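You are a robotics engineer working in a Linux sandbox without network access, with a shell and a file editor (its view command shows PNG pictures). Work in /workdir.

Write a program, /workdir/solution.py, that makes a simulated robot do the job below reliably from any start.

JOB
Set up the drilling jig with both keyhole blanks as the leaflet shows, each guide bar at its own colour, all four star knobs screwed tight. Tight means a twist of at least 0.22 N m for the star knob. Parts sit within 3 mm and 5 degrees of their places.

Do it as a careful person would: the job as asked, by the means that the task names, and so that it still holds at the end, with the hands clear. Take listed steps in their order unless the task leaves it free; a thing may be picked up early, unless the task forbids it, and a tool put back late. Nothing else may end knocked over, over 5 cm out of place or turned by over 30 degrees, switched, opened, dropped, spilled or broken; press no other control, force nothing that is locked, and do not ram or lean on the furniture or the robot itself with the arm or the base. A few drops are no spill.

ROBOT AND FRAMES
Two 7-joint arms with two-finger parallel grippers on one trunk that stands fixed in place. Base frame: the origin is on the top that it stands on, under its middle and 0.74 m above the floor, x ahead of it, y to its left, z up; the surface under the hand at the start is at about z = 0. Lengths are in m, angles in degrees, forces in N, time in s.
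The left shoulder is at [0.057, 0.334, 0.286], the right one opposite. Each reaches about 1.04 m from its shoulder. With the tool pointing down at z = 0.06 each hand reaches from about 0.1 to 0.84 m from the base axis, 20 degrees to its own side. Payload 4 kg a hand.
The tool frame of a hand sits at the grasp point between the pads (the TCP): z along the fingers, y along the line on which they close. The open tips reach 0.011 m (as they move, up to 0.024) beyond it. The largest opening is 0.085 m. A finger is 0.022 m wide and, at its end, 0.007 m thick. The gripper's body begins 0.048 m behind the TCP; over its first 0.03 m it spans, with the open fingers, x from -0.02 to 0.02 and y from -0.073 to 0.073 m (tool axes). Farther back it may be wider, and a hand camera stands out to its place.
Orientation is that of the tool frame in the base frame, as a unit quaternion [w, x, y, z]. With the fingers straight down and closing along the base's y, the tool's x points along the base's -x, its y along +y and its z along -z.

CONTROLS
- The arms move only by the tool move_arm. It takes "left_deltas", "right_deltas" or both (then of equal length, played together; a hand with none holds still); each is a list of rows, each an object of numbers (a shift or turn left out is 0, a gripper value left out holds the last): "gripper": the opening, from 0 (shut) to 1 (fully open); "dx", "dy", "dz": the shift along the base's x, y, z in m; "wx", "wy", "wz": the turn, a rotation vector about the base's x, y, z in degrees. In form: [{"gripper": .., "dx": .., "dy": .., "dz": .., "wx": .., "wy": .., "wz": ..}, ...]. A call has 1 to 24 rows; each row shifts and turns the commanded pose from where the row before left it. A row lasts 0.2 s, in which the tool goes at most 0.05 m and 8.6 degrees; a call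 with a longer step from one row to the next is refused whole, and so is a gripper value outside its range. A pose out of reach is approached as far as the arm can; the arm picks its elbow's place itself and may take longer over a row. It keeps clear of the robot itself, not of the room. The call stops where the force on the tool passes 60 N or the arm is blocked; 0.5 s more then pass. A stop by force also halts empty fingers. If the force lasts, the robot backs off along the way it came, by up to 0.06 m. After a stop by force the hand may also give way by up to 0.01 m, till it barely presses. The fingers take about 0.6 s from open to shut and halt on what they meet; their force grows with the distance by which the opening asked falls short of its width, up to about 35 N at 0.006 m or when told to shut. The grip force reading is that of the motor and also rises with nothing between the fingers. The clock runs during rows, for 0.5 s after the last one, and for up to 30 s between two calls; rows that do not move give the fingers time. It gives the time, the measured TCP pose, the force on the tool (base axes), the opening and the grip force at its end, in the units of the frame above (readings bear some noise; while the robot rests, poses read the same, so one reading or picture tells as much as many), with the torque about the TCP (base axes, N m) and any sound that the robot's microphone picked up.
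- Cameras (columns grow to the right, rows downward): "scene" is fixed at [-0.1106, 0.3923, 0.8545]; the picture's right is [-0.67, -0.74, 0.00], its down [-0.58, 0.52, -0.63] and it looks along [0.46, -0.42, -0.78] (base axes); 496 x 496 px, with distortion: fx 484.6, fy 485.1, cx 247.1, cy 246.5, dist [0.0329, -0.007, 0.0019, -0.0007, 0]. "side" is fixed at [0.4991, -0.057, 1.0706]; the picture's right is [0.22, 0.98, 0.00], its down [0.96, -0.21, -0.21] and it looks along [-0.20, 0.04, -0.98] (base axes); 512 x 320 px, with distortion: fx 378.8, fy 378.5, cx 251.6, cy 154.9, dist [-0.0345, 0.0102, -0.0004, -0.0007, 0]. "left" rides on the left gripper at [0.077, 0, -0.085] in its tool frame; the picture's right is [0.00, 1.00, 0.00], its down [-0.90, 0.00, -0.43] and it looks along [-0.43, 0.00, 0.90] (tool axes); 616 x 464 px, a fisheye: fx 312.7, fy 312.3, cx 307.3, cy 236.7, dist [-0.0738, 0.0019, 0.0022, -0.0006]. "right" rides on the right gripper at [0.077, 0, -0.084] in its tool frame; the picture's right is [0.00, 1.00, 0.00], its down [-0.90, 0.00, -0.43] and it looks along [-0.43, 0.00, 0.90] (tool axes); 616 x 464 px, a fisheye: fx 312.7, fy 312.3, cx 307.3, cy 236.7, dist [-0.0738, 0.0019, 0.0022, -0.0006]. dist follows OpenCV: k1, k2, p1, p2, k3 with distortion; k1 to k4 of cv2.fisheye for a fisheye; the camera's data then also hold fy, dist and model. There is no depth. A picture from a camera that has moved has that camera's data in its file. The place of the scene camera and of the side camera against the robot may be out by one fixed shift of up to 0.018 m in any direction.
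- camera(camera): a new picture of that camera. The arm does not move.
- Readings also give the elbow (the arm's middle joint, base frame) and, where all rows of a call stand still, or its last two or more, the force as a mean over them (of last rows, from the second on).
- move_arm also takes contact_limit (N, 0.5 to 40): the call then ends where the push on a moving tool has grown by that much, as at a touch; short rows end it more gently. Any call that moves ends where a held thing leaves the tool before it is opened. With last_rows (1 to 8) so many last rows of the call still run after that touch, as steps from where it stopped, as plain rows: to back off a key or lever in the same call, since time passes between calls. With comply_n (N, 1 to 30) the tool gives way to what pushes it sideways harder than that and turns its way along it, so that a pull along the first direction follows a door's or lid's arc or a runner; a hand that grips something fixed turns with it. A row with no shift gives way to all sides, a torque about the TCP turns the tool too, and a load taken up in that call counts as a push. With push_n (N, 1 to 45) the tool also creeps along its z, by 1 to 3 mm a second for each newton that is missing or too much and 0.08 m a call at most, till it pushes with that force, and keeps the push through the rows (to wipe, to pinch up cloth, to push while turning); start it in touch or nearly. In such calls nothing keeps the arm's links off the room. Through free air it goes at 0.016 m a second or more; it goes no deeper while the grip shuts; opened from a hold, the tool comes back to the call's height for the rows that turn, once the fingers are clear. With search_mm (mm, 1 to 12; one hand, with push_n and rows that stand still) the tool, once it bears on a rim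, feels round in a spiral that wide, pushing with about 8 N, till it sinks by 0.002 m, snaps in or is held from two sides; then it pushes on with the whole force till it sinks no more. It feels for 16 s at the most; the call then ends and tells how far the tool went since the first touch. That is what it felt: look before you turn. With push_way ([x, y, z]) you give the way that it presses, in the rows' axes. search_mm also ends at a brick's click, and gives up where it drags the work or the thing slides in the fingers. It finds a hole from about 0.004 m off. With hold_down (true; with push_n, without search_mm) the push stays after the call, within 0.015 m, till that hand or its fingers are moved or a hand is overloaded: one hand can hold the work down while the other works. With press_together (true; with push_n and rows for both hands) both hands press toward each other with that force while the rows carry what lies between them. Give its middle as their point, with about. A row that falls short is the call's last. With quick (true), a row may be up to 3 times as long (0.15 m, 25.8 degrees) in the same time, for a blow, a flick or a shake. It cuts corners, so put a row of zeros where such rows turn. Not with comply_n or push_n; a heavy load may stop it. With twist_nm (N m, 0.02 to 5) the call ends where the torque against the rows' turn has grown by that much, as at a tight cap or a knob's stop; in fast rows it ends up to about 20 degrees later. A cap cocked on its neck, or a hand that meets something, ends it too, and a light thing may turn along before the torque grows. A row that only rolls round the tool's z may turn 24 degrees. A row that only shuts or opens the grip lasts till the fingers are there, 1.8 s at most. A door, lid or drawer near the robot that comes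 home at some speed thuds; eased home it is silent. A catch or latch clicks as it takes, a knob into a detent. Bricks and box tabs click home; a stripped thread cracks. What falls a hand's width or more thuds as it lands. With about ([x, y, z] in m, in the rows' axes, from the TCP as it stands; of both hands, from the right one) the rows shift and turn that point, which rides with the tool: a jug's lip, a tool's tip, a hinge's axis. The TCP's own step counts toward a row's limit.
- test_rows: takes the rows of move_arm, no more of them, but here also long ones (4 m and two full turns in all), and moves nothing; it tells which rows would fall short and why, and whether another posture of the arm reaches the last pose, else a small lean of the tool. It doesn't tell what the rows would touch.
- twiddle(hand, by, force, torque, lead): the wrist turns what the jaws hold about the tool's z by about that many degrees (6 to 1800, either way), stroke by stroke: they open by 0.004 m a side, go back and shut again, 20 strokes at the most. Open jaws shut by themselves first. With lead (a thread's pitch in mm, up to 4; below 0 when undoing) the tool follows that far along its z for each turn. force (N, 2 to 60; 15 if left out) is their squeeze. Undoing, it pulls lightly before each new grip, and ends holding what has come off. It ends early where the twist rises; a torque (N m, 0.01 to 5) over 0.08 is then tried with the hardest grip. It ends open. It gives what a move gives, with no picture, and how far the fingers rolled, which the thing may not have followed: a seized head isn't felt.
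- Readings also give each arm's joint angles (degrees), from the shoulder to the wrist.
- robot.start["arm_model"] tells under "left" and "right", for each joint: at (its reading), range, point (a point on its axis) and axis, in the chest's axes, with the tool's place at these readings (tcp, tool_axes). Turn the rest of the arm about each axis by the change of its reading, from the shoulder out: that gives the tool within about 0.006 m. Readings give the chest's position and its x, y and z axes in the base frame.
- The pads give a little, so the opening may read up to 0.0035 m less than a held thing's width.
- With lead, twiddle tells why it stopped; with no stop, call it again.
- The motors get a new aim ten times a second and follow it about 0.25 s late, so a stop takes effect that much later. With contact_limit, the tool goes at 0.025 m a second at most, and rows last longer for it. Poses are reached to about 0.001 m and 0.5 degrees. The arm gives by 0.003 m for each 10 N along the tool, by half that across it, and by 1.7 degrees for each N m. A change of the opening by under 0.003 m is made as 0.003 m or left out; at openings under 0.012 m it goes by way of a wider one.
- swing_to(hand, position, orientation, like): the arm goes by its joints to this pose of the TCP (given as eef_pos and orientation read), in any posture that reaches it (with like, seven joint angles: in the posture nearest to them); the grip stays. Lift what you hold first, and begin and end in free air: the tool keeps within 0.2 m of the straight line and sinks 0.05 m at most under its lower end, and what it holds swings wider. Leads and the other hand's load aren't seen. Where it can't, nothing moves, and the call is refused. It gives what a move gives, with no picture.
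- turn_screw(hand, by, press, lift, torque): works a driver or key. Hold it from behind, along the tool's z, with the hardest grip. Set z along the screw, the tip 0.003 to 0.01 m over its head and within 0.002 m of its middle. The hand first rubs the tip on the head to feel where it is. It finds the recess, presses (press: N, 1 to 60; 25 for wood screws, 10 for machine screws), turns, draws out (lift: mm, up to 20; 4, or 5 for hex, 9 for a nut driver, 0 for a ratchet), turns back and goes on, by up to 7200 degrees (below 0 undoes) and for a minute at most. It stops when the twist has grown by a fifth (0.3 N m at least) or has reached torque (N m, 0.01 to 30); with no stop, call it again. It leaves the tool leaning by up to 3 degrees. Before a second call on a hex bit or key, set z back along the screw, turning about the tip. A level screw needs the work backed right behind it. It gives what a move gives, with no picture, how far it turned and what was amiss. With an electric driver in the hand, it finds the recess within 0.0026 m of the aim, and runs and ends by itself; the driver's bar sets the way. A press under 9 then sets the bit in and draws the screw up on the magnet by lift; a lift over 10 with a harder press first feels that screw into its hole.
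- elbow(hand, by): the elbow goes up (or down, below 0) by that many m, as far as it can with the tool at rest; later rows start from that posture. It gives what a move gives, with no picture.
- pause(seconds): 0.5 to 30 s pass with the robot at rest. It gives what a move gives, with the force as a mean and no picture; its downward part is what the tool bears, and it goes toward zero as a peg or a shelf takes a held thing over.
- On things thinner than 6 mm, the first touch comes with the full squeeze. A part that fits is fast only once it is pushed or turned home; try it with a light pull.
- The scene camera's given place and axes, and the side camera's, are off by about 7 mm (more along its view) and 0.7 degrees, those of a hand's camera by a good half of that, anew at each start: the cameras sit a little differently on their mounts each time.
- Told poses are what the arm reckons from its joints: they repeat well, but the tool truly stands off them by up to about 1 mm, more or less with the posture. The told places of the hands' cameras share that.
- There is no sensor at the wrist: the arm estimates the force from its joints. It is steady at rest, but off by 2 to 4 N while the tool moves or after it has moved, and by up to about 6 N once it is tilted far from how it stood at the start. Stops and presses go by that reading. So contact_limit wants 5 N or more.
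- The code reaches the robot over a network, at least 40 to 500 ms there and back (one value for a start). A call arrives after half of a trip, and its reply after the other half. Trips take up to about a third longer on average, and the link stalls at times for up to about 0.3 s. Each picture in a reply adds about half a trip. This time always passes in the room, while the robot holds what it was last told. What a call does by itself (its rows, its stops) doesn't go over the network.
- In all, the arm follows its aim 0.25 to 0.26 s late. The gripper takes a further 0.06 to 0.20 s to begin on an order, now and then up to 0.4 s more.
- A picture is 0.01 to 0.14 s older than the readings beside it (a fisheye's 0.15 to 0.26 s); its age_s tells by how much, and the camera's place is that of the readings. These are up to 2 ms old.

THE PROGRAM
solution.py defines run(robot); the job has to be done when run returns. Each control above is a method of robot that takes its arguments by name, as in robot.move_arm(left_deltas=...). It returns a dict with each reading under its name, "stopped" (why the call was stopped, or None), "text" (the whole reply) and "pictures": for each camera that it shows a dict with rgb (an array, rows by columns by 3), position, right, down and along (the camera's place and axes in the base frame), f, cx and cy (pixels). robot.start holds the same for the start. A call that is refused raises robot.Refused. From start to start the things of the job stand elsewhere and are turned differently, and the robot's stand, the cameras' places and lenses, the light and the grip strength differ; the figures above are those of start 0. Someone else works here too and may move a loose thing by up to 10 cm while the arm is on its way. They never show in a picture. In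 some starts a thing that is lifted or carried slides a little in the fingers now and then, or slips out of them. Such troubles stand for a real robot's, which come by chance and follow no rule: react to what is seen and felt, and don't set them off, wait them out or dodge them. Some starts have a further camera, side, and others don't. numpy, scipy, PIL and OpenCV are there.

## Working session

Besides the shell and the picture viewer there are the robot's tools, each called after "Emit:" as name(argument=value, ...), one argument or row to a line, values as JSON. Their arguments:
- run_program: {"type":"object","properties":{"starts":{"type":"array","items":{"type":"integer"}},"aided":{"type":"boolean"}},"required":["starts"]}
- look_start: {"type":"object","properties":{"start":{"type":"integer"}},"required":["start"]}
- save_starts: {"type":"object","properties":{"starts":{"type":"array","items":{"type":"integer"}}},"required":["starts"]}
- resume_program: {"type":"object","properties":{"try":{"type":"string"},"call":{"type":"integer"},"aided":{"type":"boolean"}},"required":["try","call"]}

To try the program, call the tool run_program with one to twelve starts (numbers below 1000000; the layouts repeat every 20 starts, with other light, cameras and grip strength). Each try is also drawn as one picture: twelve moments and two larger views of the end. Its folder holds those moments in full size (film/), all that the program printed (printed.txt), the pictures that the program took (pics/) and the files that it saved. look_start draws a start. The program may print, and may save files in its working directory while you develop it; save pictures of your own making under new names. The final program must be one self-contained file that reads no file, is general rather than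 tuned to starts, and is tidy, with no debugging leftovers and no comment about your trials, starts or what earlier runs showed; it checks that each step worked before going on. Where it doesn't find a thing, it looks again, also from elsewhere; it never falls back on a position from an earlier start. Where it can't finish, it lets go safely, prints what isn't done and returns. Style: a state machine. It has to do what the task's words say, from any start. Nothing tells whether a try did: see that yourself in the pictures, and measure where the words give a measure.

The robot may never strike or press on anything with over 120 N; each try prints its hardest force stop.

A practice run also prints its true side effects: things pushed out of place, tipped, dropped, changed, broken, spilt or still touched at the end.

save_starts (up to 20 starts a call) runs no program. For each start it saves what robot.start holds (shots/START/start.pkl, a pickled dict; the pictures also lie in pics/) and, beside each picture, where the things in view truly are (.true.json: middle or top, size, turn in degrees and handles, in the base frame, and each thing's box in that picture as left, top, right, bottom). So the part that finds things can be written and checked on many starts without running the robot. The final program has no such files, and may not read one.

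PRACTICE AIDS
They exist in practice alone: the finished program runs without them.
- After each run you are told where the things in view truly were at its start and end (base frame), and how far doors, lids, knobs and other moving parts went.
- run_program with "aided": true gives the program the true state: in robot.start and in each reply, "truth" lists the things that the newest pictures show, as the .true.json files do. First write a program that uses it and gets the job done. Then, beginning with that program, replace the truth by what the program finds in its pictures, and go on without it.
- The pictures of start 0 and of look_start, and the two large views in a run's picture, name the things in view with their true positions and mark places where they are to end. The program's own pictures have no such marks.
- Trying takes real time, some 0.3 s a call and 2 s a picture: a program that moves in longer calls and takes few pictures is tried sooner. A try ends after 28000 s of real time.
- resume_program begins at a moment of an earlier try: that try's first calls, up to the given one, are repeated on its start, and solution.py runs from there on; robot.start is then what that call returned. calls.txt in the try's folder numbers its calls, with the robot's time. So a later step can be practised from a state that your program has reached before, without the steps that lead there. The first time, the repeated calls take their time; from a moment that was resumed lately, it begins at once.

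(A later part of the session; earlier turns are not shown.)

```bash
cd /workdir; cat src/6*
```

```text
# ---------------------------------------------------------------- both arms among the obstacles

BODY_POINTS = np.vstack([box.skin(20 * MM) for box in HAND_BODY])
LOW_THINGS = 0.032      # loose parts and their holders are all lower than this
ELBOW_ROOM = 0.06       # the links keep this much further from the wall
IMPOSSIBLE = 100.0      # a cost that rules a choice out


@lru_cache(maxsize=64)
def finger_points(opening, pitch):
    return np.vstack([box.skin(pitch) for box in finger_boxes(opening)])


def penalty(room, wanted, needed):
    """A cost that rises as the room shrinks below what is wanted, and is impossible below what is needed."""
    return 4 * max(0.0, 1 - room / wanted) ** 2 + (IMPOSSIBLE + 1e4 * (needed - room) if room < needed else 0)


Way = namedtuple("Way", "corners postures")     # from one end of a route: straight moves, then swings


class Router:
    """Finds a clear way for one hand: straight up, by swings of the joints, and straight down."""

    def __init__(self, cell, arm, goal, load, opening):
        self.cell, self.arm, self.ends = cell, arm, (arm.aim, goal)
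        self.boxes = cell.obstacles() + cell.other(arm).solids()
        self.cloud = np.vstack([BODY_POINTS] + [box.skin(8 * MM) for box in load]
                               + [finger_points(round(width, 3), 12 * MM) for width in (arm.opening, opening)])
        self.end_rooms = [clearance(apply(T, self.cloud), self.boxes) for T in self.ends]
        self.slack = min(0.0, arm.posture(arm.aim).slack - 0.005)
        self.link_room = min(0.005, cell.link_room(arm, arm.forward(arm.joints)[1]) - 0.005)
        self.hang = -min(apply(pose(rotation=T[:3, :3]), self.cloud)[:, 2].min() for T in self.ends)
        self.height = self.hang + max(box.T[2, 3] + box.half[2] for box in cell.jig) + 0.022 + 0.03 * (cell.failed_flights % 4)

    def clear(self, T):
        """Whether the hand has room at T; near the ends it needs no more than it has there."""
        needed = min([0.012] + [room - 2 * MM + 0.1 * np.linalg.norm((T - end)[:3, 3])
                                for end, room in zip(self.ends, self.end_rooms)])
        return clearance(apply(T, self.cloud), self.boxes) >= needed

    def can_glide(self, corners):
        poses = [T for A, B in zip(corners, corners[1:]) if not np.allclose(A, B) for T in between(A, B, 0.015)]
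        return all(posture.slack >= self.slack and abs(posture.joints[6]) < 173 * DEG and self.clear(T)
                   for T, posture in zip(poses, map(self.arm.posture, poses)))

    @staticmethod
    def sweep(a, b):
        """About how far the hand goes between two postures."""
        return (np.abs(b - a) * [0.6, 0.6, 0.4, 0.5, 0.3, 0.3, 0.12]).max()

    def can_swing(self, a, b):
        return all(apply(T, self.cloud)[:, 2].min() >= LOW_THINGS + 0.025 and self.clear(T)
                   and self.cell.link_room(self.arm, links) >= self.link_room
                   for T, links in map(self.arm.forward, np.linspace(a, b, int(self.sweep(a, b) / 0.015) + 2)[1:-1]))

    def way_up(self, side, attempt):
        arm, T = self.arm, self.ends[side]
        aside = shift(*self.cell.random.normal(0, 0.04, 2)) @ T if attempt > 3 else T
        top = shift(z=max(0.0, self.height + [0, 0.04, 0.1, 0.17][attempt % 4] - T[2, 3])) @ aside
        joints = arm.posture(top).joints
        if side == 0:
            joints = arm.joints + wrap(joints - arm.posture(T).joints)
        return Way([T, aside, top], [joints]) if self.can_glide([T, aside, top]) else None

    def way_to(self, joints, ways):
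        near = sorted(ways, key=lambda way: self.sweep(way.postures[-1], joints))[:3]
        return next((Way(way.corners, way.postures + [joints]) for way in near if self.can_swing(way.postures[-1], joints)), None)

    def stopover(self):
        """A random clear posture somewhere between the ends."""
        arm, uniform = self.arm, self.cell.random.uniform
        low, high = np.sort([arm.bearing(T) for T in self.ends]) + np.array([-15, 15]) * DEG
        place = apply(planar(*arm.shoulder[:2], uniform(low, high)), [uniform(0.12, 0.55), 0, self.height + uniform(0, 0.3)])
        T = tool_pose(place, uniform(0, 2 * np.pi))
        joints, slack, _ = arm.posture(T)
        return joints if slack > 0 and max(abs(joints[0]), abs(joints[6])) < 168 * DEG and self.clear(T) else None

    def route(self, tries):
        """The straight moves out, the postures to swing through and the straight moves in; None if there is no way."""
        start, goal = self.ends
        near = apart(start, goal) < 0.03 and np.linalg.norm(rotation_between(start, goal)) < 20 * DEG
        if near and min(start[2, 3], goal[2, 3]) - self.hang > LOW_THINGS + 0.01 and self.can_glide(self.ends):
            return [], [], [goal]
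        trees = [], []
        for attempt in range(tries):
            stopover = self.stopover() if attempt > 3 and attempt % 5 else None
            for side in (0, 1):
                if stopover is not None:
                    way = self.way_to(stopover, trees[side])
                else:
                    way = self.way_up(side, attempt) if attempt < 4 or attempt % 5 == 0 else None
                if way:
                    trees[side].append(way)
                    if other := self.way_to(way.postures[-1], trees[1 - side]):
                        out, into = (other, way) if side else (way, other)
                        return out.corners, out.postures + into.postures[::-1], into.corners[::-1]
        return None


class Cell:
    """Chooses poses and paths for the hands; one works while the other is parked."""

    def __init__(self, robot):
        self.robot, self.readings = robot, dict(robot.start)
        self.arms = [Arm(robot, self.readings, name) for name in ("left", "right")]
        self.arm = None
        self.plate = np.eye(4)
        self.leaflets = []
        self.jig = BARE_JIG                         # in the plate's frame; grows as parts go on
        self.pins = []                              # the pins that still stand in their block
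        self.failed_grips = []                      # tool poses at which taking a part didn't work
        self.failed_flights = 0                     # in a row; each makes the next go higher
        self.random = np.random.default_rng(0)

    def other(self, arm):
        return self.arms[arm is self.arms[0]]

    def furniture(self):
        bases = [cylinder(52, (0, 350)).at(shift(*arm.shoulder[:2])) for arm in self.arms]
        return TRUNK + bases + self.leaflets

    def obstacles(self):
        unknown = [] if self.leaflets else [ANY_LEAFLET]
        return self.furniture() + placed(self.jig + [WALL] + FAR_ENDS + unknown, self.plate) + self.pins

    def link_room(self, arm, links):
        wall = WALL.at(self.plate @ shift(-ELBOW_ROOM))
        return clearance(arm.spine(links), TRUNK + [wall] + self.leaflets, 0.1) - 0.05

    def reach_cost(self, arm, T):
        """How awkward the pose is for this arm: reach, wrist range, and its links near the trunk or the wall."""
        joints, slack, links = arm.posture(T)
        return (penalty(slack, 0.04, 0.0) + penalty(np.pi - abs(joints[6]), 40 * DEG, 12 * DEG)
                + penalty(abs(joints[5]), 20 * DEG, 0.0) + penalty(self.link_room(arm, links), 0.03, 0.005))

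    def body_cost(self, T, boxes, wanted=0.015):
        return penalty(clearance(apply(T, BODY_POINTS), boxes, wanted), wanted, 4 * MM)

    def air_cost(self, T):
        """How near to anything the open hand would be at T."""
        boxes, fingers = self.obstacles(), apply(T, finger_points(FULL_OPENING, 12 * MM))
        return self.body_cost(T, boxes, 0.03) + penalty(clearance(fingers, boxes), 0.03, 0.01)

    def change_cost(self, arm, T):
        """The bother of getting there: waking a parked arm, and turning the wrist."""
        return 1.5 * (arm is not self.arm) + 0.25 * abs(arm.posture(T).joints[6] - arm.joints[6])

    # ------------------------------------------------------------ paths

    def fly(self, arm, goal, load=(), opening=None, tries=150):
        """Take the hand, with the boxes it holds (tool frame), through free air to the goal."""
        route = Router(self, arm, goal, load, arm.opening if opening is None else opening).route(tries)
        if route is None:
            raise Setback("no clear path")
        out, postures, into = route
        self.failed_flights += 1
        for T in out:
            if not np.allclose(T, arm.aim, atol=MM):
                arm.glide(T)
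        hops = [joints for a, b in zip(postures, postures[1:]) if a is not b
                for joints in np.linspace(a, b, int(np.abs(b - a)[:2].max() / (55 * DEG)) + 2)[1:]]
        for joints in hops:
            arm.swing(into[0] if joints is hops[-1] else arm.forward(joints)[0], joints)
        for A, B in zip(into, into[1:-1]):
            if not np.allclose(A, B, atol=MM) and not np.allclose(B, goal, atol=MM):
                arm.glide(B)
        arm.glide(goal, opening=opening)
        if np.linalg.norm((arm.T - goal)[:3, 3]) > 5 * MM or np.linalg.norm(rotation_between(arm.T, goal)) > 3 * DEG:
            arm.forget_aim()
            raise Setback("the hand fell short")
        self.failed_flights = 0

    def travel(self, arm, goal, load=(), opening=None):
        self.park(self.other(arm))
        self.arm, arm.parked = arm, False
        self.fly(arm, goal, load, opening)

    def park(self, arm):
        """Swing an arm to its own side, as far round as it has plenty of room."""
        if arm.parked:
            return
        outward, places = np.sign(arm.shoulder[1] - self.other(arm).shoulder[1]), []
        for radius, z in [(0.3, 0.3), (0.22, 0.43)]:
            for bearing in np.arange(-45, 91, 15):
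                place = apply(planar(*arm.shoulder[:2], outward * bearing * DEG), [radius, 0, z])
                poses = [tool_pose(place, yaw) for yaw in np.arange(0, 360, 20) * DEG]
                costs = [self.reach_cost(arm, T) + self.change_cost(arm, T) + self.air_cost(T) for T in poses]
                if np.median(costs) > 8:
                    break
                places.append((-bearing, z, poses[np.argmin(costs)]))
        for *_, T in sorted(places, key=lambda place: place[:2])[:4]:
            try:
                self.fly(arm, T)
                arm.parked = True
                return
            except Setback as setback:
                print("parking elsewhere:", setback)
        raise Setback(f"the {arm.name} arm can't move aside")

    # ------------------------------------------------------------ looking

    def look(self):
        """A picture by the working hand, once it is at rest."""
        arm = self.arm
        arm.call("pause", seconds=0.5)
        data = arm.call("camera", camera=arm.name)["pictures"][arm.name]
        in_the_way = placed(finger_boxes(arm.opening) + [PALM], arm.T) + self.other(arm).solids()[:2]
        return Picture(data, arm.mount, arm.grey, in_the_way)

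    def view(self, point, height):
        """A picture from about `height` straight above the point, by whichever hand gets there best."""
        options = []
        for yaw, (extra, back, pitch, cost) in itertools.product(
                np.arange(0, 360, 15) * DEG + self.random.uniform(0, 15 * DEG),
                [(0, 0, -12, 0), (0.04, 0, -12, 1), (0.02, 0.025, 0, 1.5), (0.05, -0.02, -25, 3), (0.09, 0.02, -8, 3),
                 (0.04, 0.08, 12, 5), (0.06, 0.13, 25, 8)]):
            T = tool_pose((0, 0, 0), yaw, pitch * DEG)
            eye = apply(planar(*point[:2], yaw), [-back, 0, height + extra])
            T[:3, 3] = eye - T[:3, :3] @ CAMERA_AT
            options += [(cost + self.reach_cost(arm, T) + self.change_cost(arm, T), arm, T)
                        for arm in self.arms if arm.calibrated]
        chosen = []
        for arm in self.arms:
            costed = []
            for cost, _, T in sorted((option for option in options if option[1] is arm), key=lambda option: option[0]):
                if cost < IMPOSSIBLE and sum(other[0] < cost for other in costed) < 2:
                    costed.append((cost + self.air_cost(T), arm, T))
            chosen += sorted(costed, key=lambda option: option[0])[:2]
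        for cost, arm, T in sorted(chosen, key=lambda option: option[0]):
            if cost < IMPOSSIBLE:
                try:
                    self.travel(arm, T, opening=FULL_OPENING)
                    return self.look()
                except Setback as setback:
                    print("looking from elsewhere:", setback)
        raise Setback("no hand can look there")

    def calibrate(self, arm):
        """Turn the wrist alone above the plate to learn how the camera sits; gives the pictures."""
        toward = unit(np.r_[(arm.shoulder - self.plate[:3, 3])[:2], 0])
        places = [np.r_[self.plate[:2, 3], 0.19] + toward * d for d in (0, 0.03, -0.03, 0.06, -0.06, 0.09, 0.12, 0.15)]
        places = [place for place in places if arm.posture(tool_pose(place, 0)).slack > 0.03]
        if not places:
            raise Setback("the plate is out of reach")
        bearing = arm.bearing(tool_pose(places[0], 0))
        rolls = np.array([125, 0, -125]) * DEG * np.sign(arm.joints[6] + 1e-6)
        goals = [tool_pose(places[0], bearing + np.pi - arm.sense * roll) for roll in rolls]
        self.travel(arm, goals[0], opening=FULL_OPENING)
        joints, views = arm.posture(goals[0]).joints, []
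        for roll, goal in zip(rolls, goals):
            arm.swing(goal, np.r_[joints[:6], roll])
            picture = self.look()
            found = measure_plate(picture, self.plate)
            if found is not None:
                views.append((picture, found))
        if len(views) < 2:
            raise Setback("the plate isn't in the pictures")
        mount, plate, error = solve_mount(views)
        note(f"{arm.name} camera: {mm(mount[:3, 3])} plate {show(plate)} {error:.2f} {len(views)}")  # DEV
        if error > 0.6:
            raise Setback("the pictures of the plate disagree")
        middle = apply(plate, np.c_[circle(25 * MM), np.full(24, PLATE_TOP * MM)])
        arm.mount, arm.grey = mount, np.median([picture.colour_at(middle) for picture, _ in views
                                                if picture.shows(middle).any()], axis=0)
        self.plate = arm.plate = planar(*plate[:2, 3], heading(plate))
        arm.calibrated = True
        for picture, _ in views:
            picture.regrade(arm.grey)
        return [picture for picture, _ in views]
```

```bash
cd /workdir; ls runs/039_start144/pics | sed -n 1,400p | grep png | tr '\n' ' ' | cut -c1-1500; grep -n "camera" runs/039_start144/log.txt | awk '{print NR, $1}' | grep -E ":(296|332|364)$"; grep -h "^   held" runs/03[3-9]*/notes.txt | awk '{m=$(NF-3); if($(NF-2)>m)m=$(NF-2); if($(NF-1)>m)m=$(NF-1); printf "%.1f\n", m}' | sort | uniq -c
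```

```text
000_left.png 000_right.png 000_scene.png 000_side.png 010_left.png 014_left.png 018_left.png 033_right.png 037_right.png 041_right.png 047_right.png 055_right.png 061_right.png 066_right.png 072_right.png 076_right.png 082_right.png 087_right.png 092_right.png 097_right.png 107_right.png 120_right.png 125_right.png 135_right.png 148_right.png 153_right.png 163_right.png 176_right.png 180_right.png 190_right.png 203_right.png 206_right.png 216_right.png 229_right.png 233_right.png 243_right.png 289_left.png 294_left.png 303_left.png 313_left.png 318_left.png 325_left.png 336_left.png 356_left.png 362_left.png 375_left.png 391_left.png 397_left.png 409_left.png 434_left.png 441_left.png 453_left.png 464_left.png 469_left.png 479_right.png 488_right.png 496_right.png 502_right.png 506_right.png 515_right.png 524_right.png 529_right.png 533_right.png 543_right.png 550_right.png 563_right.png 573_left.png 582_left.png 588_left.png 596_left.png 602_left.png 611_left.png 622_left.png 627_left.png 636_left.png 657_left.png 662_left.png 672_left.png 688_left.png 693_left.png 702_left.png 735_left.png 740_left.png 750_left.png 766_left.png 771_left.png 781_left.png 808_left.png 813_left.png 822_left.png 839_left.png 844_left.png 853_left.png 
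39 257:296
42 290:332
45 319:364
      1 0.4
      3 0.5
     11 0.6
     39 0.7
     44 0.8
     35 0.9
      1 1.0
```

```bash
cd /workdir; grep -n -B3 -A2 "REFUSED" runs/039_start146/log.txt | cut -c1-330 | sed -n 1,60p; grep -c REFUSED runs/039_*/log.txt
```

```text
212-248 t=574.7 move_arm {'right_deltas': '1rows dx=0.0 dy=0.0 dz=0.0 wx=0.0 wy=0.0 wz=0.0 g=0.0'} -> [254.5 25.3 45.2] F [-1.2, 1.5, 1.3] M [-0.05, -0.16, 0.02] open 0.0077 q [50.8, 46.4, -1.5, 95.1, -13.2, 58.6, -23.9] 
213-249 t=576.2 move_arm {'right_deltas': '3rows dx=0.0 dy=0.0 dz=30.0 wx=0.0 wy=0.0 wz=0.0 g=None'} -> [254.9 25.8 75.8] F [-1.1, 1.5, 0.1] M [0.12, -0.08, -0.03] open 0.0077 q [50.9, 43.2, -1.4, 94.2, -12.8, 62.4, -24.9] 
214-250 t=577.9 move_arm {'right_deltas': '3rows dx=0.0 dy=0.0 dz=61.6 wx=0.0 wy=0.0 wz=0.0 g=None'} -> [254.6 25.0 137.2] F [-1.0, 1.2, -0.3] M [-0.05, -0.18, -0.04] open 0.0077 q [50.9, 37.4, -1.4, 91.5, -12.1, 70.8, -26.9] 
215:251 swing_to {'hand': 'right', 'position': [0.155, 0.137, 0.137], 'orientation': [-0.548, 0.111, 0.826, 0.073], 'like': [46.618, 57.476, 0.0, 86.609, -54.462, 86.529, 148.787]} REFUSED it found no way there; nothing moved
216-252 t=583.8 swing_to {'hand': 'right', 'position': [0.183, 0.071, 0.125], 'orientation': [-0.283, 0.635, 0.67, -0.262], 'like': [48.759, 47.438, -0.7, 89.055, -33.281, 78.664, 60.944]} -> [182.4 71.1 125.2] F [-1.2, -0.7, 0.3] M [0.42, -0.28, -0.35] open 0.0077 q [47.3, 47.5, -3.3, 89.0, -31.7, 77.8, 59.4] 
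217-253 t=589.4 swing_to {'hand': 'right', 'position': [0.155, 0.137, 0.137], 'orientation': [-0.548, 0.111, 0.826, 0.073], 'like': [46.618, 57.476, 0.0, 86.609, -54.462, 86.529, 148.787]} -> [155.0 137.1 136.9] F [-1.9, 1.1, 0.3] M [0.16, -0.13, -0.01] open 0.0077 q [43.7, 57.6, -4.7, 86.9, -52.0, 83.8, 147.3] 
--
805-922 t=2880.2 move_arm {'left_deltas': '8rows dx=0.0 dy=0.0 dz=189.2 wx=0.0 wy=0.0 wz=0.0 g=None'} -> [92.8 -148.2 290.4] F [0.2, 0.6, -1.0] M [-0.25, 0.06, 0.01] open 0.0853 q [83.5, 16.0, -1.5, 92.2, -1.9, 59.8, 11.3] 
806-923 t=2890.1 swing_to {'hand': 'left', 'position': [0.028, 0.211, 0.336], 'orientation': [0.0, 0.85, 0.527, -0.0], 'like': [104.245, -27.036, 0.0, 119.828, -0.0, 87.208, -167.823]} -> [28.6 211.4 336.1] F [0.1, -1.4, -1.2] M [0.12, -0.14, -0.09] open 0.0853 q [96.9, -27.1, -3.2, 119.7, -1.5, 87.4, -163.3] 
807-924 t=2893.4 swing_to {'hand': 'left', 'position': [-0.0, -0.06, 0.388], 'orientation': [0.034, 0.989, 0.138, 0.04], 'like': [102.999, 9.345, 0.0, 81.689, 5.647, 86.93, -119.092]} -> [-0.1 -60.2 387.7] F [0.5, 0.6, -0.9] M [-0.17, 0.19, 0.06] open 0.0853 q [98.9, 9.6, -5.1, 81.4, 6.6, 87.2, -119.8] 
808:925 swing_to {'hand': 'left', 'position': [-0.011, -0.307, 0.281], 'orientation': [0.029, 0.957, -0.271, 0.101], 'like': [101.754, 45.726, 0.0, 43.551, 11.293, 86.651, -70.361]} REFUSED it found no way there; nothing moved
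809-926 t=2896.1 swing_to {'hand': 'left', 'position': [-0.008, -0.193, 0.352], 'orientation': [0.036, 0.995, -0.067, 0.063], 'like': [100.327, 27.663, -2.55, 62.475, 8.947, 86.926, -95.081]} -> [-8.0 -193.8 351.5] F [-0.2, 1.2, 0.4] M [-0.19, 0.11, 0.07] open 0.0853 q [99.2, 27.9, -4.7, 62.2, 10.1, 87.1, -95.6] 
810:927 swing_to {'hand': 'left', 'position': [-0.011, -0.307, 0.281], 'orientation': [0.029, 0.957, -0.271, 0.101], 'like': [101.754, 45.726, 0.0, 43.551, 11.293, 86.651, -70.361]} REFUSED it found no way there; nothing moved
811:928 swing_to {'hand': 'left', 'position': [-0.01, -0.253, 0.32], 'orientation': [0.034, 0.982, -0.17, 0.079], 'like': [100.477, 36.813, -2.35, 52.875, 10.697, 86.876, -82.981]} REFUSED it found no way there; nothing moved
812-929 t=2898.4 swing_to {'hand': 'left', 'position': [-0.009, -0.224, 0.337], 'orientation': [0.035, 0.99, -0.119, 0.071], 'like': [99.838, 32.357, -3.525, 57.538, 10.398, 86.988, -89.29]} -> [-9.0 -225.0 336.3] F [0.7, -0.1, -0.8] M [-0.03, 0.14, 0.14] open 0.0853 q [99.0, 32.9, -5.4, 56.8, 11.4, 87.7, -89.9] 
813:930 swing_to {'hand': 'left', 'position': [-0.01, -0.253, 0.32], 'orientation': [0.034, 0.982, -0.17, 0.079], 'like': [100.477, 36.813, -2.35, 52.875, 10.697, 86.876, -82.981]} REFUSED it found no way there; nothing moved
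814-931 t=2901.5 move_arm {'left_deltas': '2rows dx=21.9 dy=-31.9 dz=0.0 wx=0.0 wy=0.0 wz=0.0 g=None'} -> [13.8 -256.4 336.9] F [-1.5, 0.4, -1.5] M [-0.21, -0.13, 0.08] open 0.0853 q [96.6, 37.3, -5.0, 48.9, 11.3, 90.5, -86.2] 
815-932 t=2902.6 move_arm {'left_deltas': '1rows dx=-0.8 dy=-0.4 dz=-0.5 wx=0.2 wy=-0.1 wz=0.0 g=None'} -> [12.3 -256.3 336.9] F [-0.6, 0.9, -1.2] M [-0.25, -0.05, 0.07] open 0.0853 q [96.7, 37.2, -5.0, 49.0, 11.4, 90.4, -86.4] 
816:933 swing_to {'hand': 'left', 'position': [-0.011, -0.307, 0.321], 'orientation': [0.029, 0.957, -0.271, 0.101], 'like': [101.754, 46.436, 0.0, 34.831, 11.309, 94.506, -68.793]} REFUSED it found no way there; nothing moved
817:934 swing_to {'hand': 'left', 'position': [0.002, -0.283, 0.33], 'orientation': [0.032, 0.977, -0.195, 0.084], 'like': [99.227, 41.818, -2.5, 41.915, 11.355, 92.453, -77.596]} REFUSED it found no way there; nothing moved
818:935 swing_to {'hand': 'left', 'position': [0.008, -0.27, 0.334], 'orientation': [0.034, 0.984, -0.157, 0.077], 'like': [97.963, 39.509, -3.75, 45.458, 11.377, 91.427, -81.998]} REFUSED it found no way there; nothing moved
819:936 swing_to {'hand': 'left', 'position': [0.01, -0.263, 0.336], 'orientation': [0.034, 0.987, -0.138, 0.074], 'like': [97.332, 38.355, -4.375, 47.229, 11.389, 90.913, -84.199]} REFUSED it found no way there; nothing moved
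820-937 t=2912.3 swing_to {'hand': 'left', 'position': [0.156, -0.222, 0.221], 'orientation': [-0.086, -0.563, 0.82, -0.059], 'like': [76.363, 31.048, 0.0, 81.861, -8.069, 57.435, 38.45]} -> [156.8 -222.5 221.7] F [0.4, -0.7, -0.4] M [0.01, -0.06, 0.01] open 0.0853 q [74.6, 31.3, -2.3, 81.5, -6.8, 57.7, 37.5] 
821-938 t=2914.4 move_arm {'left_deltas': '5rows dx=-0.6 dy=0.1 dz=-120.9 wx=-0.2 wy=-0.2 wz=-0.2 g=1.0'} -> [156.2 -222.1 100.3] F [-0.4, -0.2, -0.5] M [-0.1, -0.04, 0.09] open 0.0853 q [73.9, 39.9, -4.0, 91.3, -6.2, 39.1, 39.2] 
--
834-955 camera left
835-956 t=2971.2 move_arm {'left_deltas': '1rows dx=14.6 dy=10.6 dz=0.0 wx=0.0 wy=0.0 wz=0.0 g=None'} -> [65.0 -184.7 280.6] F [-0.4, 0.1, -1.1] M [-0.25, -0.11, 0.07] open 0.0853 q [89.4, 21.1, 2.0, 86.4, -3.4, 60.9, 13.1] 
836-957 t=2975.6 swing_to {'hand': 'left', 'position': [0.169, -0.169, 0.22], 'orientation': [0.0, 0.975, -0.221, -0.0], 'like': [77.477, 31.291, 0.0, 80.3, -0.0, 68.41, -51.896]} -> [169.7 -168.7 220.2] F [0.1, 0.2, -1.5] M [-0.22, -0.01, 0.08] open 0.0853 q [77.4, 31.3, -0.1, 80.2, 0.0, 68.5, -51.8] 
837:958 swing_to {'hand': 'left', 'position': [0.169, -0.284, 0.131], 'orientation': [0.022, 0.965, 0.248, -0.084], 'like': [75.121, 49.447, 0.0, 63.626, -10.729, 64.893, -99.503]} REFUSED it found no way there; nothing moved
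838-959 t=2978.4 swing_to {'hand': 'left', 'position': [0.168, -0.23, 0.179], 'orientation': [0.019, 0.999, 0.012, -0.04], 'like': [76.261, 40.373, -0.05, 71.913, -5.364, 66.696, -75.652]} -> [168.1 -229.8 178.2] F [-0.5, -0.5, 0.1] M [-0.04, 0.1, 0.14] open 0.0853 q [76.8, 40.4, 1.2, 71.9, -6.3, 66.8, -74.9] 
839:960 swing_to {'hand': 'left', 'position': [0.169, -0.284, 0.131], 'orientation': [0.022, 0.965, 0.248, -0.084], 'like': [75.121, 49.447, 0.0, 63.626, -10.729, 64.893, -99.503]} REFUSED it found no way there; nothing moved
840-961 t=2980.6 swing_to {'hand': 'left', 'position': [0.168, -0.258, 0.156], 'orientation': [0.022, 0.989, 0.131, -0.062], 'like': [75.961, 44.923, 0.6, 67.763, -8.514, 65.846, -87.202]} -> [168.1 -258.2 155.1] F [0.1, -0.2, -1.1] M [-0.16, 0.1, 0.17] open 0.0853 q [76.0, 45.2, 0.5, 67.4, -8.1, 66.2, -87.5] 
841:962 swing_to {'hand': 'left', 'position': [0.169, -0.284, 0.131], 'orientation': [0.022, 0.965, 0.248, -0.084], 'like': [75.121, 49.447, 0.0, 63.626, -10.729, 64.893, -99.503]} REFUSED it found no way there; nothing moved
842:963 swing_to {'hand': 'left', 'position': [0.168, -0.272, 0.143], 'orientation': [0.021, 0.979, 0.189, -0.072], 'like': [75.561, 47.323, 0.25, 65.513, -9.414, 65.546, -93.502]} REFUSED it found no way there; nothing moved
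843-964 t=2991.8 swing_to {'hand': 'left', 'position': [0.16, -0.2, 0.19], 'orientation': [-0.102, -0.203, 0.974, -0.021], 'like': [72.491, 35.621, 0.0, 79.9, -13.32, 63.83, 89.826]} -> [160.1 -200.1 189.5] F [0.5, -0.3, -0.3] M [-0.1, 0.03, 0.09] open 0.0853 q [71.5, 35.7, -1.6, 79.8, -12.2, 63.7, 89.2] 
844-965 t=2993.5 move_arm {'left_deltas': '4rows dx=-0.2 dy=0.1 dz=-88.7 wx=-0.0 wy=0.0 wz=0.1 g=None'} -> [160.0 -199.1 100.4] F [1.1, 0.2, 0.0] M [-0.16, 0.13, 0.18] open 0.0853 q [71.1, 42.2, -2.1, 86.2, -13.5, 51.2, 92.4] 
runs/039_start141/log.txt:0
runs/039_start144/log.txt:4
runs/039_start145/log.txt:0
runs/039_start146/log.txt:13
runs/039_start147/log.txt:0
runs/039_start148/log.txt:0
runs/039_start151/log.txt:0
runs/039_start152/log.txt:0
runs/039_start153/log.txt:0
runs/039_start156/log.txt:0
runs/039_start158/log.txt:0
runs/039_start159/log.txt:0
```

View /workdir/runs/039_start144/pics/303_left.png

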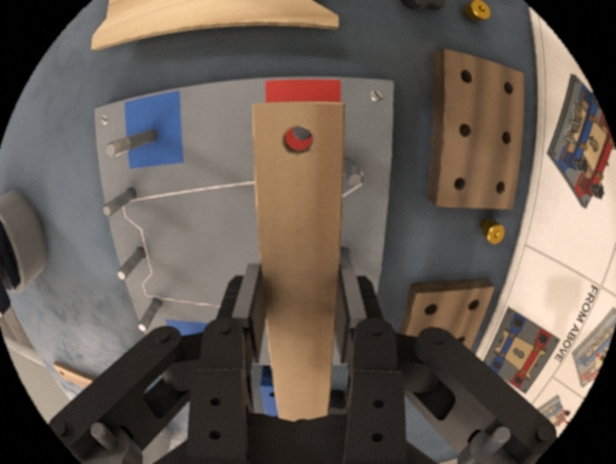

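```bash
cd /workdir; cat src/2*
```

```text
# ---------------------------------------------------------------- what things look like

# Directions in RGB along which the inside of an outline exceeds its outside.
RED, BLUE, WOOD = np.array([0.8, -0.45, -0.4]), np.array([-0.75, -0.3, 0.55]), np.array([0.85, 0.4, -0.3])
GOLD, LIGHT = np.array([0.7, 0.3, -0.65]), np.array([0.65, 0.6, 0.45])

# Points along edges, with outward normals, colour steps, and whether a side face can lie beyond.
Edges = namedtuple("Edges", "points normals tones walled")


def joined(*edges):
    return Edges(*(np.concatenate(column) for column in zip(*edges)))


def circle(radius, x=0.0, y=0.0, corners=24):
    angle = np.arange(corners) * 2 * np.pi / corners
    return np.c_[x + radius * np.cos(angle), y + radius * np.sin(angle)]


def rectangle(half_x, half_y, x=0.0, y=0.0):
    return np.array([[-1, -1], [1, -1], [1, 1], [-1, 1]]) * [half_x, half_y] + np.array([x, y], float)


def widened(outline, by):
    return cv2.convexHull((outline[:, None] + circle(by, corners=8)).reshape(-1, 2).astype(np.float32))[:, 0]


def mirrored(half):
    """The outline whose left half, from +x round to -x, is given."""
    return np.array(half + [(x, -y) for x, y in reversed(half)], float)


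def outline_edges(outline, z, tone, walled=False, pitch=4.0):
    """Edges along an anticlockwise outline at height z."""
    points, normals = [], []
    for a, b in zip(outline, np.roll(outline, -1, axis=0)):
        count = max(1, int(np.linalg.norm(b - a) / pitch))
        points += [np.r_[a + (b - a) * (i + 0.5) / count, z] * MM for i in range(count)]
        normals += [np.cross(np.r_[unit(b - a), 0], UP)] * count
    return Edges(np.array(points), np.array(normals), np.tile(tone, (len(points), 1)),
                 np.full(len(points), walled))


def hole_edges(centres, radius, z, tone=LIGHT):
    return joined(*(outline_edges(circle(radius, x, y), z, -tone) for x, y in centres))


@dataclass(eq=False)
class Kind:
    name: str
    colour: str             # the colour class that marks it
    outline: np.ndarray     # of its top face, mm
    height: float
    period: float           # the turn that maps it on itself, 0 if it is round
    edges: Edges
    solids: list


def prism(name, colour, tone, outline, height, period, *marks, solids=None):
    low, high = outline.min(axis=0), outline.max(axis=0)
    solids = solids or [Box.span((low[0], high[0]), (low[1], high[1]), (0, height))]
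    edges = joined(outline_edges(outline, height, tone, walled=True), *marks)
    return Kind(name, colour, outline, height * MM, period, edges, solids)


# The jig's plate: x points to its red end.
PLATE_TOP = 18.0
ROW = {"red": 47.0, "blue": -47.0}
STUD_Y, STUD_TOP = 82.0, 68.0
STUDS = [(x, side * STUD_Y) for x in ROW.values() for side in (1, -1)]
PIN_HOLES = [(71.8, 56.85), (71.8, 0.0), (71.8, -56.85), (-70.0, 44.6), (-71.9, 0.0), (-70.0, -44.6)]
BUSH_Y = {"red": 45.2, "blue": 37.0}
PIN_BORE, BUSH_BORE = 4.05, 5.2     # the radii of the holes' mouths
PATCHES = [(colour, rectangle(21, 22.85, x, side * 85.1)) for colour, x in ROW.items() for side in (1, -1)]
PLATE = prism("plate", "grey", LIGHT, rectangle(97.8, 109.9, x=1.0), PLATE_TOP, 2 * np.pi,
              hole_edges(PIN_HOLES, PIN_BORE, PLATE_TOP),
              *(outline_edges(patch, PLATE_TOP, RED if colour == "red" else BLUE) for colour, patch in PATCHES))
STUD_SOLIDS = [cylinder(4, (PLATE_TOP, STUD_TOP), x, y) for x, y in STUDS]
BARE_JIG = PLATE.solids + STUD_SOLIDS

# Round the work, in the plate's frame: the wall behind the leaflet, and the table's far ends, where anything may stand.
WALL = Box.span((450, 1000), (-1500, 1500), (0, 1500))
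FAR_ENDS = [Box.span((-600, 450), (side * 660, side * 1500), (0, 150)) for side in (1, -1)]
WORK_AREA = Box.span((-420, 380), (-580, 580), (-100, 100))
LEAFLET_WIDTH, LEAFLET_LEAN = 425.0, turn(y=-61 * DEG)


def leaflet(foot, ends):
    """The room that a leaflet takes whose foot runs along the y axis of a pose, between these ends."""
    return Box.span((0, 335), ends, (-150, 0)).at(foot @ LEAFLET_LEAN)


ANY_LEAFLET = leaflet(shift(0.21), (-1000, 1000))

RACK_TOP = 18.0     # the blanks lie on a rack

# The block in which the pins stand.
PIN_SEATS = [(x, y) for x in (-18.0, 18.0) for y in (-36.0, 0.0, 36.0)]
PIN_BLOCK = prism("pin block", "wood", WOOD, rectangle(34, 52), 18.7, np.pi)
PIN_FOOT = 5.0      # how far above the table a pin stands, in the block and in the plate

STUD_HOLES = [(0, STUD_Y), (0, -STUD_Y)]
PIN = prism("locating pin", "steel", LIGHT, circle(3.4), 46, 0, solids=[cylinder(4, (0, 46))])
STRIP = prism("backing strip", "wood", WOOD, rectangle(15, 95.1), 10, np.pi, hole_edges(STUD_HOLES, 4.5, 10))
KEYHOLE = mirrored([(19.4, 2), (17.7, 6.1), (14.1, 9.7), (10, 11.3), (6, 11.3), (2, 9.9), (-4.5, 6.05),
                    (-9.5, 6.05), (-9.8, 12), (-22.5, 0.2)])
BLANK = prism("keyhole blank", "wood", WOOD,
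              mirrored([(66.2, 36.1), (80, 46), (80, 52.95), (-80, 39), (-80, 28), (-68, 18)]), 10, 2 * np.pi,
              outline_edges(KEYHOLE, 10, -WOOD, pitch=2.5))
BARS = {colour: prism(colour + " guide bar", colour, tone, rectangle(12.1, 95), 29, np.pi,
                      hole_edges(STUD_HOLES, 4.5, 29, unit(tone + LIGHT)),
                      hole_edges([(0, BUSH_Y[colour]), (0, -BUSH_Y[colour])], BUSH_BORE, 29, unit(tone + 0.3 * LIGHT)))
        for colour, tone in (("red", RED), ("blue", BLUE))}
BUSH = prism("drill bush", "gold", GOLD, circle(7.7), 21, 0, solids=[cylinder(4.5, (0, 9.5)), cylinder(7.6, (9.5, 21))])
BORES = {PIN: PIN_BORE, BUSH: BUSH_BORE}
STAR = circle(1, corners=48) * (14.3 + 2.0 * np.cos(np.arange(48) * np.pi / 4))[:, None]
KNOB = prism("star knob", "dark", -LIGHT, STAR, 28, np.pi / 3, solids=[cylinder(9, (0, 16)), cylinder(16.3, (16, 28))])

# The small parts: the rims of the cylinders that make up their silhouettes, and the tilts at which they come to rest.
LOBES = [cylinder(13.3, (16, 28))] + [cylinder(4.3, (16, 28), x, y) for x, y in circle(12, corners=6)]
RIMS = {kind: np.array([box.rims() for box in boxes])
        for kind, boxes in ((PIN, [cylinder(3.7, (0, 46))]), (BUSH, BUSH.solids), (KNOB, KNOB.solids[:1] + LOBES))}
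LEANING = 65
TILTS = {PIN: (0, 90, LEANING), BUSH: (0, 90, 180), KNOB: (0, 70, 180, 90)}
UPRIGHT, LYING, UPSIDE_DOWN = range(3)
# The patch of colour by which each is first spotted: its outline, height and period.
SMALL_MARKS = {PIN: (rectangle(21, 2.2), 0.012, np.pi), BUSH: (BUSH.outline, 0.018, 0), KNOB: (circle(14), 0.024, 0)}
LEAST_PATCH = {PIN: 0.55, BUSH: 0.4, KNOB: 0.3}
LEAST_FIT = {PIN: 0.7, BUSH: 0.76, KNOB: 0.46}
WOOD_TOPS = 10 * MM, 19 * MM        # of strips, racks and blocks, on which a small part may have landed
HIGHEST_REST = 58 * MM              # above the guide bars nothing stays lying


def tilted(kind, x, y, z, yaw, tilt):
    """The pose of a small part with its middle at x, y, z; a knob on its side has two lobes down."""
    return planar(x, y, yaw, z) @ turn(y=tilt) @ turn(z=kind.period / 2) @ shift(z=-kind.height / 2)


def middle_of(kind, T):
    return apply(T, kind.height / 2 * UP)


def level_of(kind, T):
    return apply(T, RIMS[kind])[..., 2].min()


def resting(kind, tilt):
    """The pose of a small part that rests on the origin."""
    T = tilted(kind, 0, 0, 0, 0, tilt * DEG)
    return shift(z=-level_of(kind, T)) @ T


def attitude(T):
    return UPRIGHT if T[2, 2] > 0.7 else LYING if T[2, 2] > -0.7 else UPSIDE_DOWN


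# ---------------------------------------------------------------- the robot's own shape

FULL_OPENING = 0.085
POINTING_DOWN = turn(y=np.pi)
CAMERA_AT = np.array([0.077, 0.0, -0.085])
TRUNK = [cylinder(50, (0, 100)), Box.span((-124, 70), (-37, 37), (97, 125)),
         cylinder(20, (0, 900)).at(shift(-0.012, 0, 0.115) @ turn(y=-13.4 * DEG))]


def tip_reach(opening):
    """How far the fingertips stand beyond the TCP."""
    return np.sqrt(0.05715 ** 2 - (opening / 2 - 0.0052) ** 2) - 0.0330


def finger_boxes(opening):
    face, tip = opening / 2 / MM, tip_reach(opening) / MM
    links = [(11, (0, 7), (tip - 38, tip)), (11, (7, 14), (tip - 40, tip - 6.5)),
             (15, (-1, 32), (tip - 56, tip - 38)), (20, (-4, min(40, 73 - face)), (-48, tip - 54))]
    return [Box.span((-x, x), side * (face + np.array(y)), z) for x, y, z in links for side in (1, -1)]


PALM = Box.span((-20, 20), (-73, 73), (-100, -48))
HAND_BODY = [PALM, cylinder(40, (-150, -100)), cylinder(47, (-310, -150)),
             Box.span((-58, -30), (-21, 21), (-126, -86)), Box.span((40, 97), (-18, 18), (-128, -80)),
             Box.span((30, 92), (-47, 47), (-185, -133))]
```

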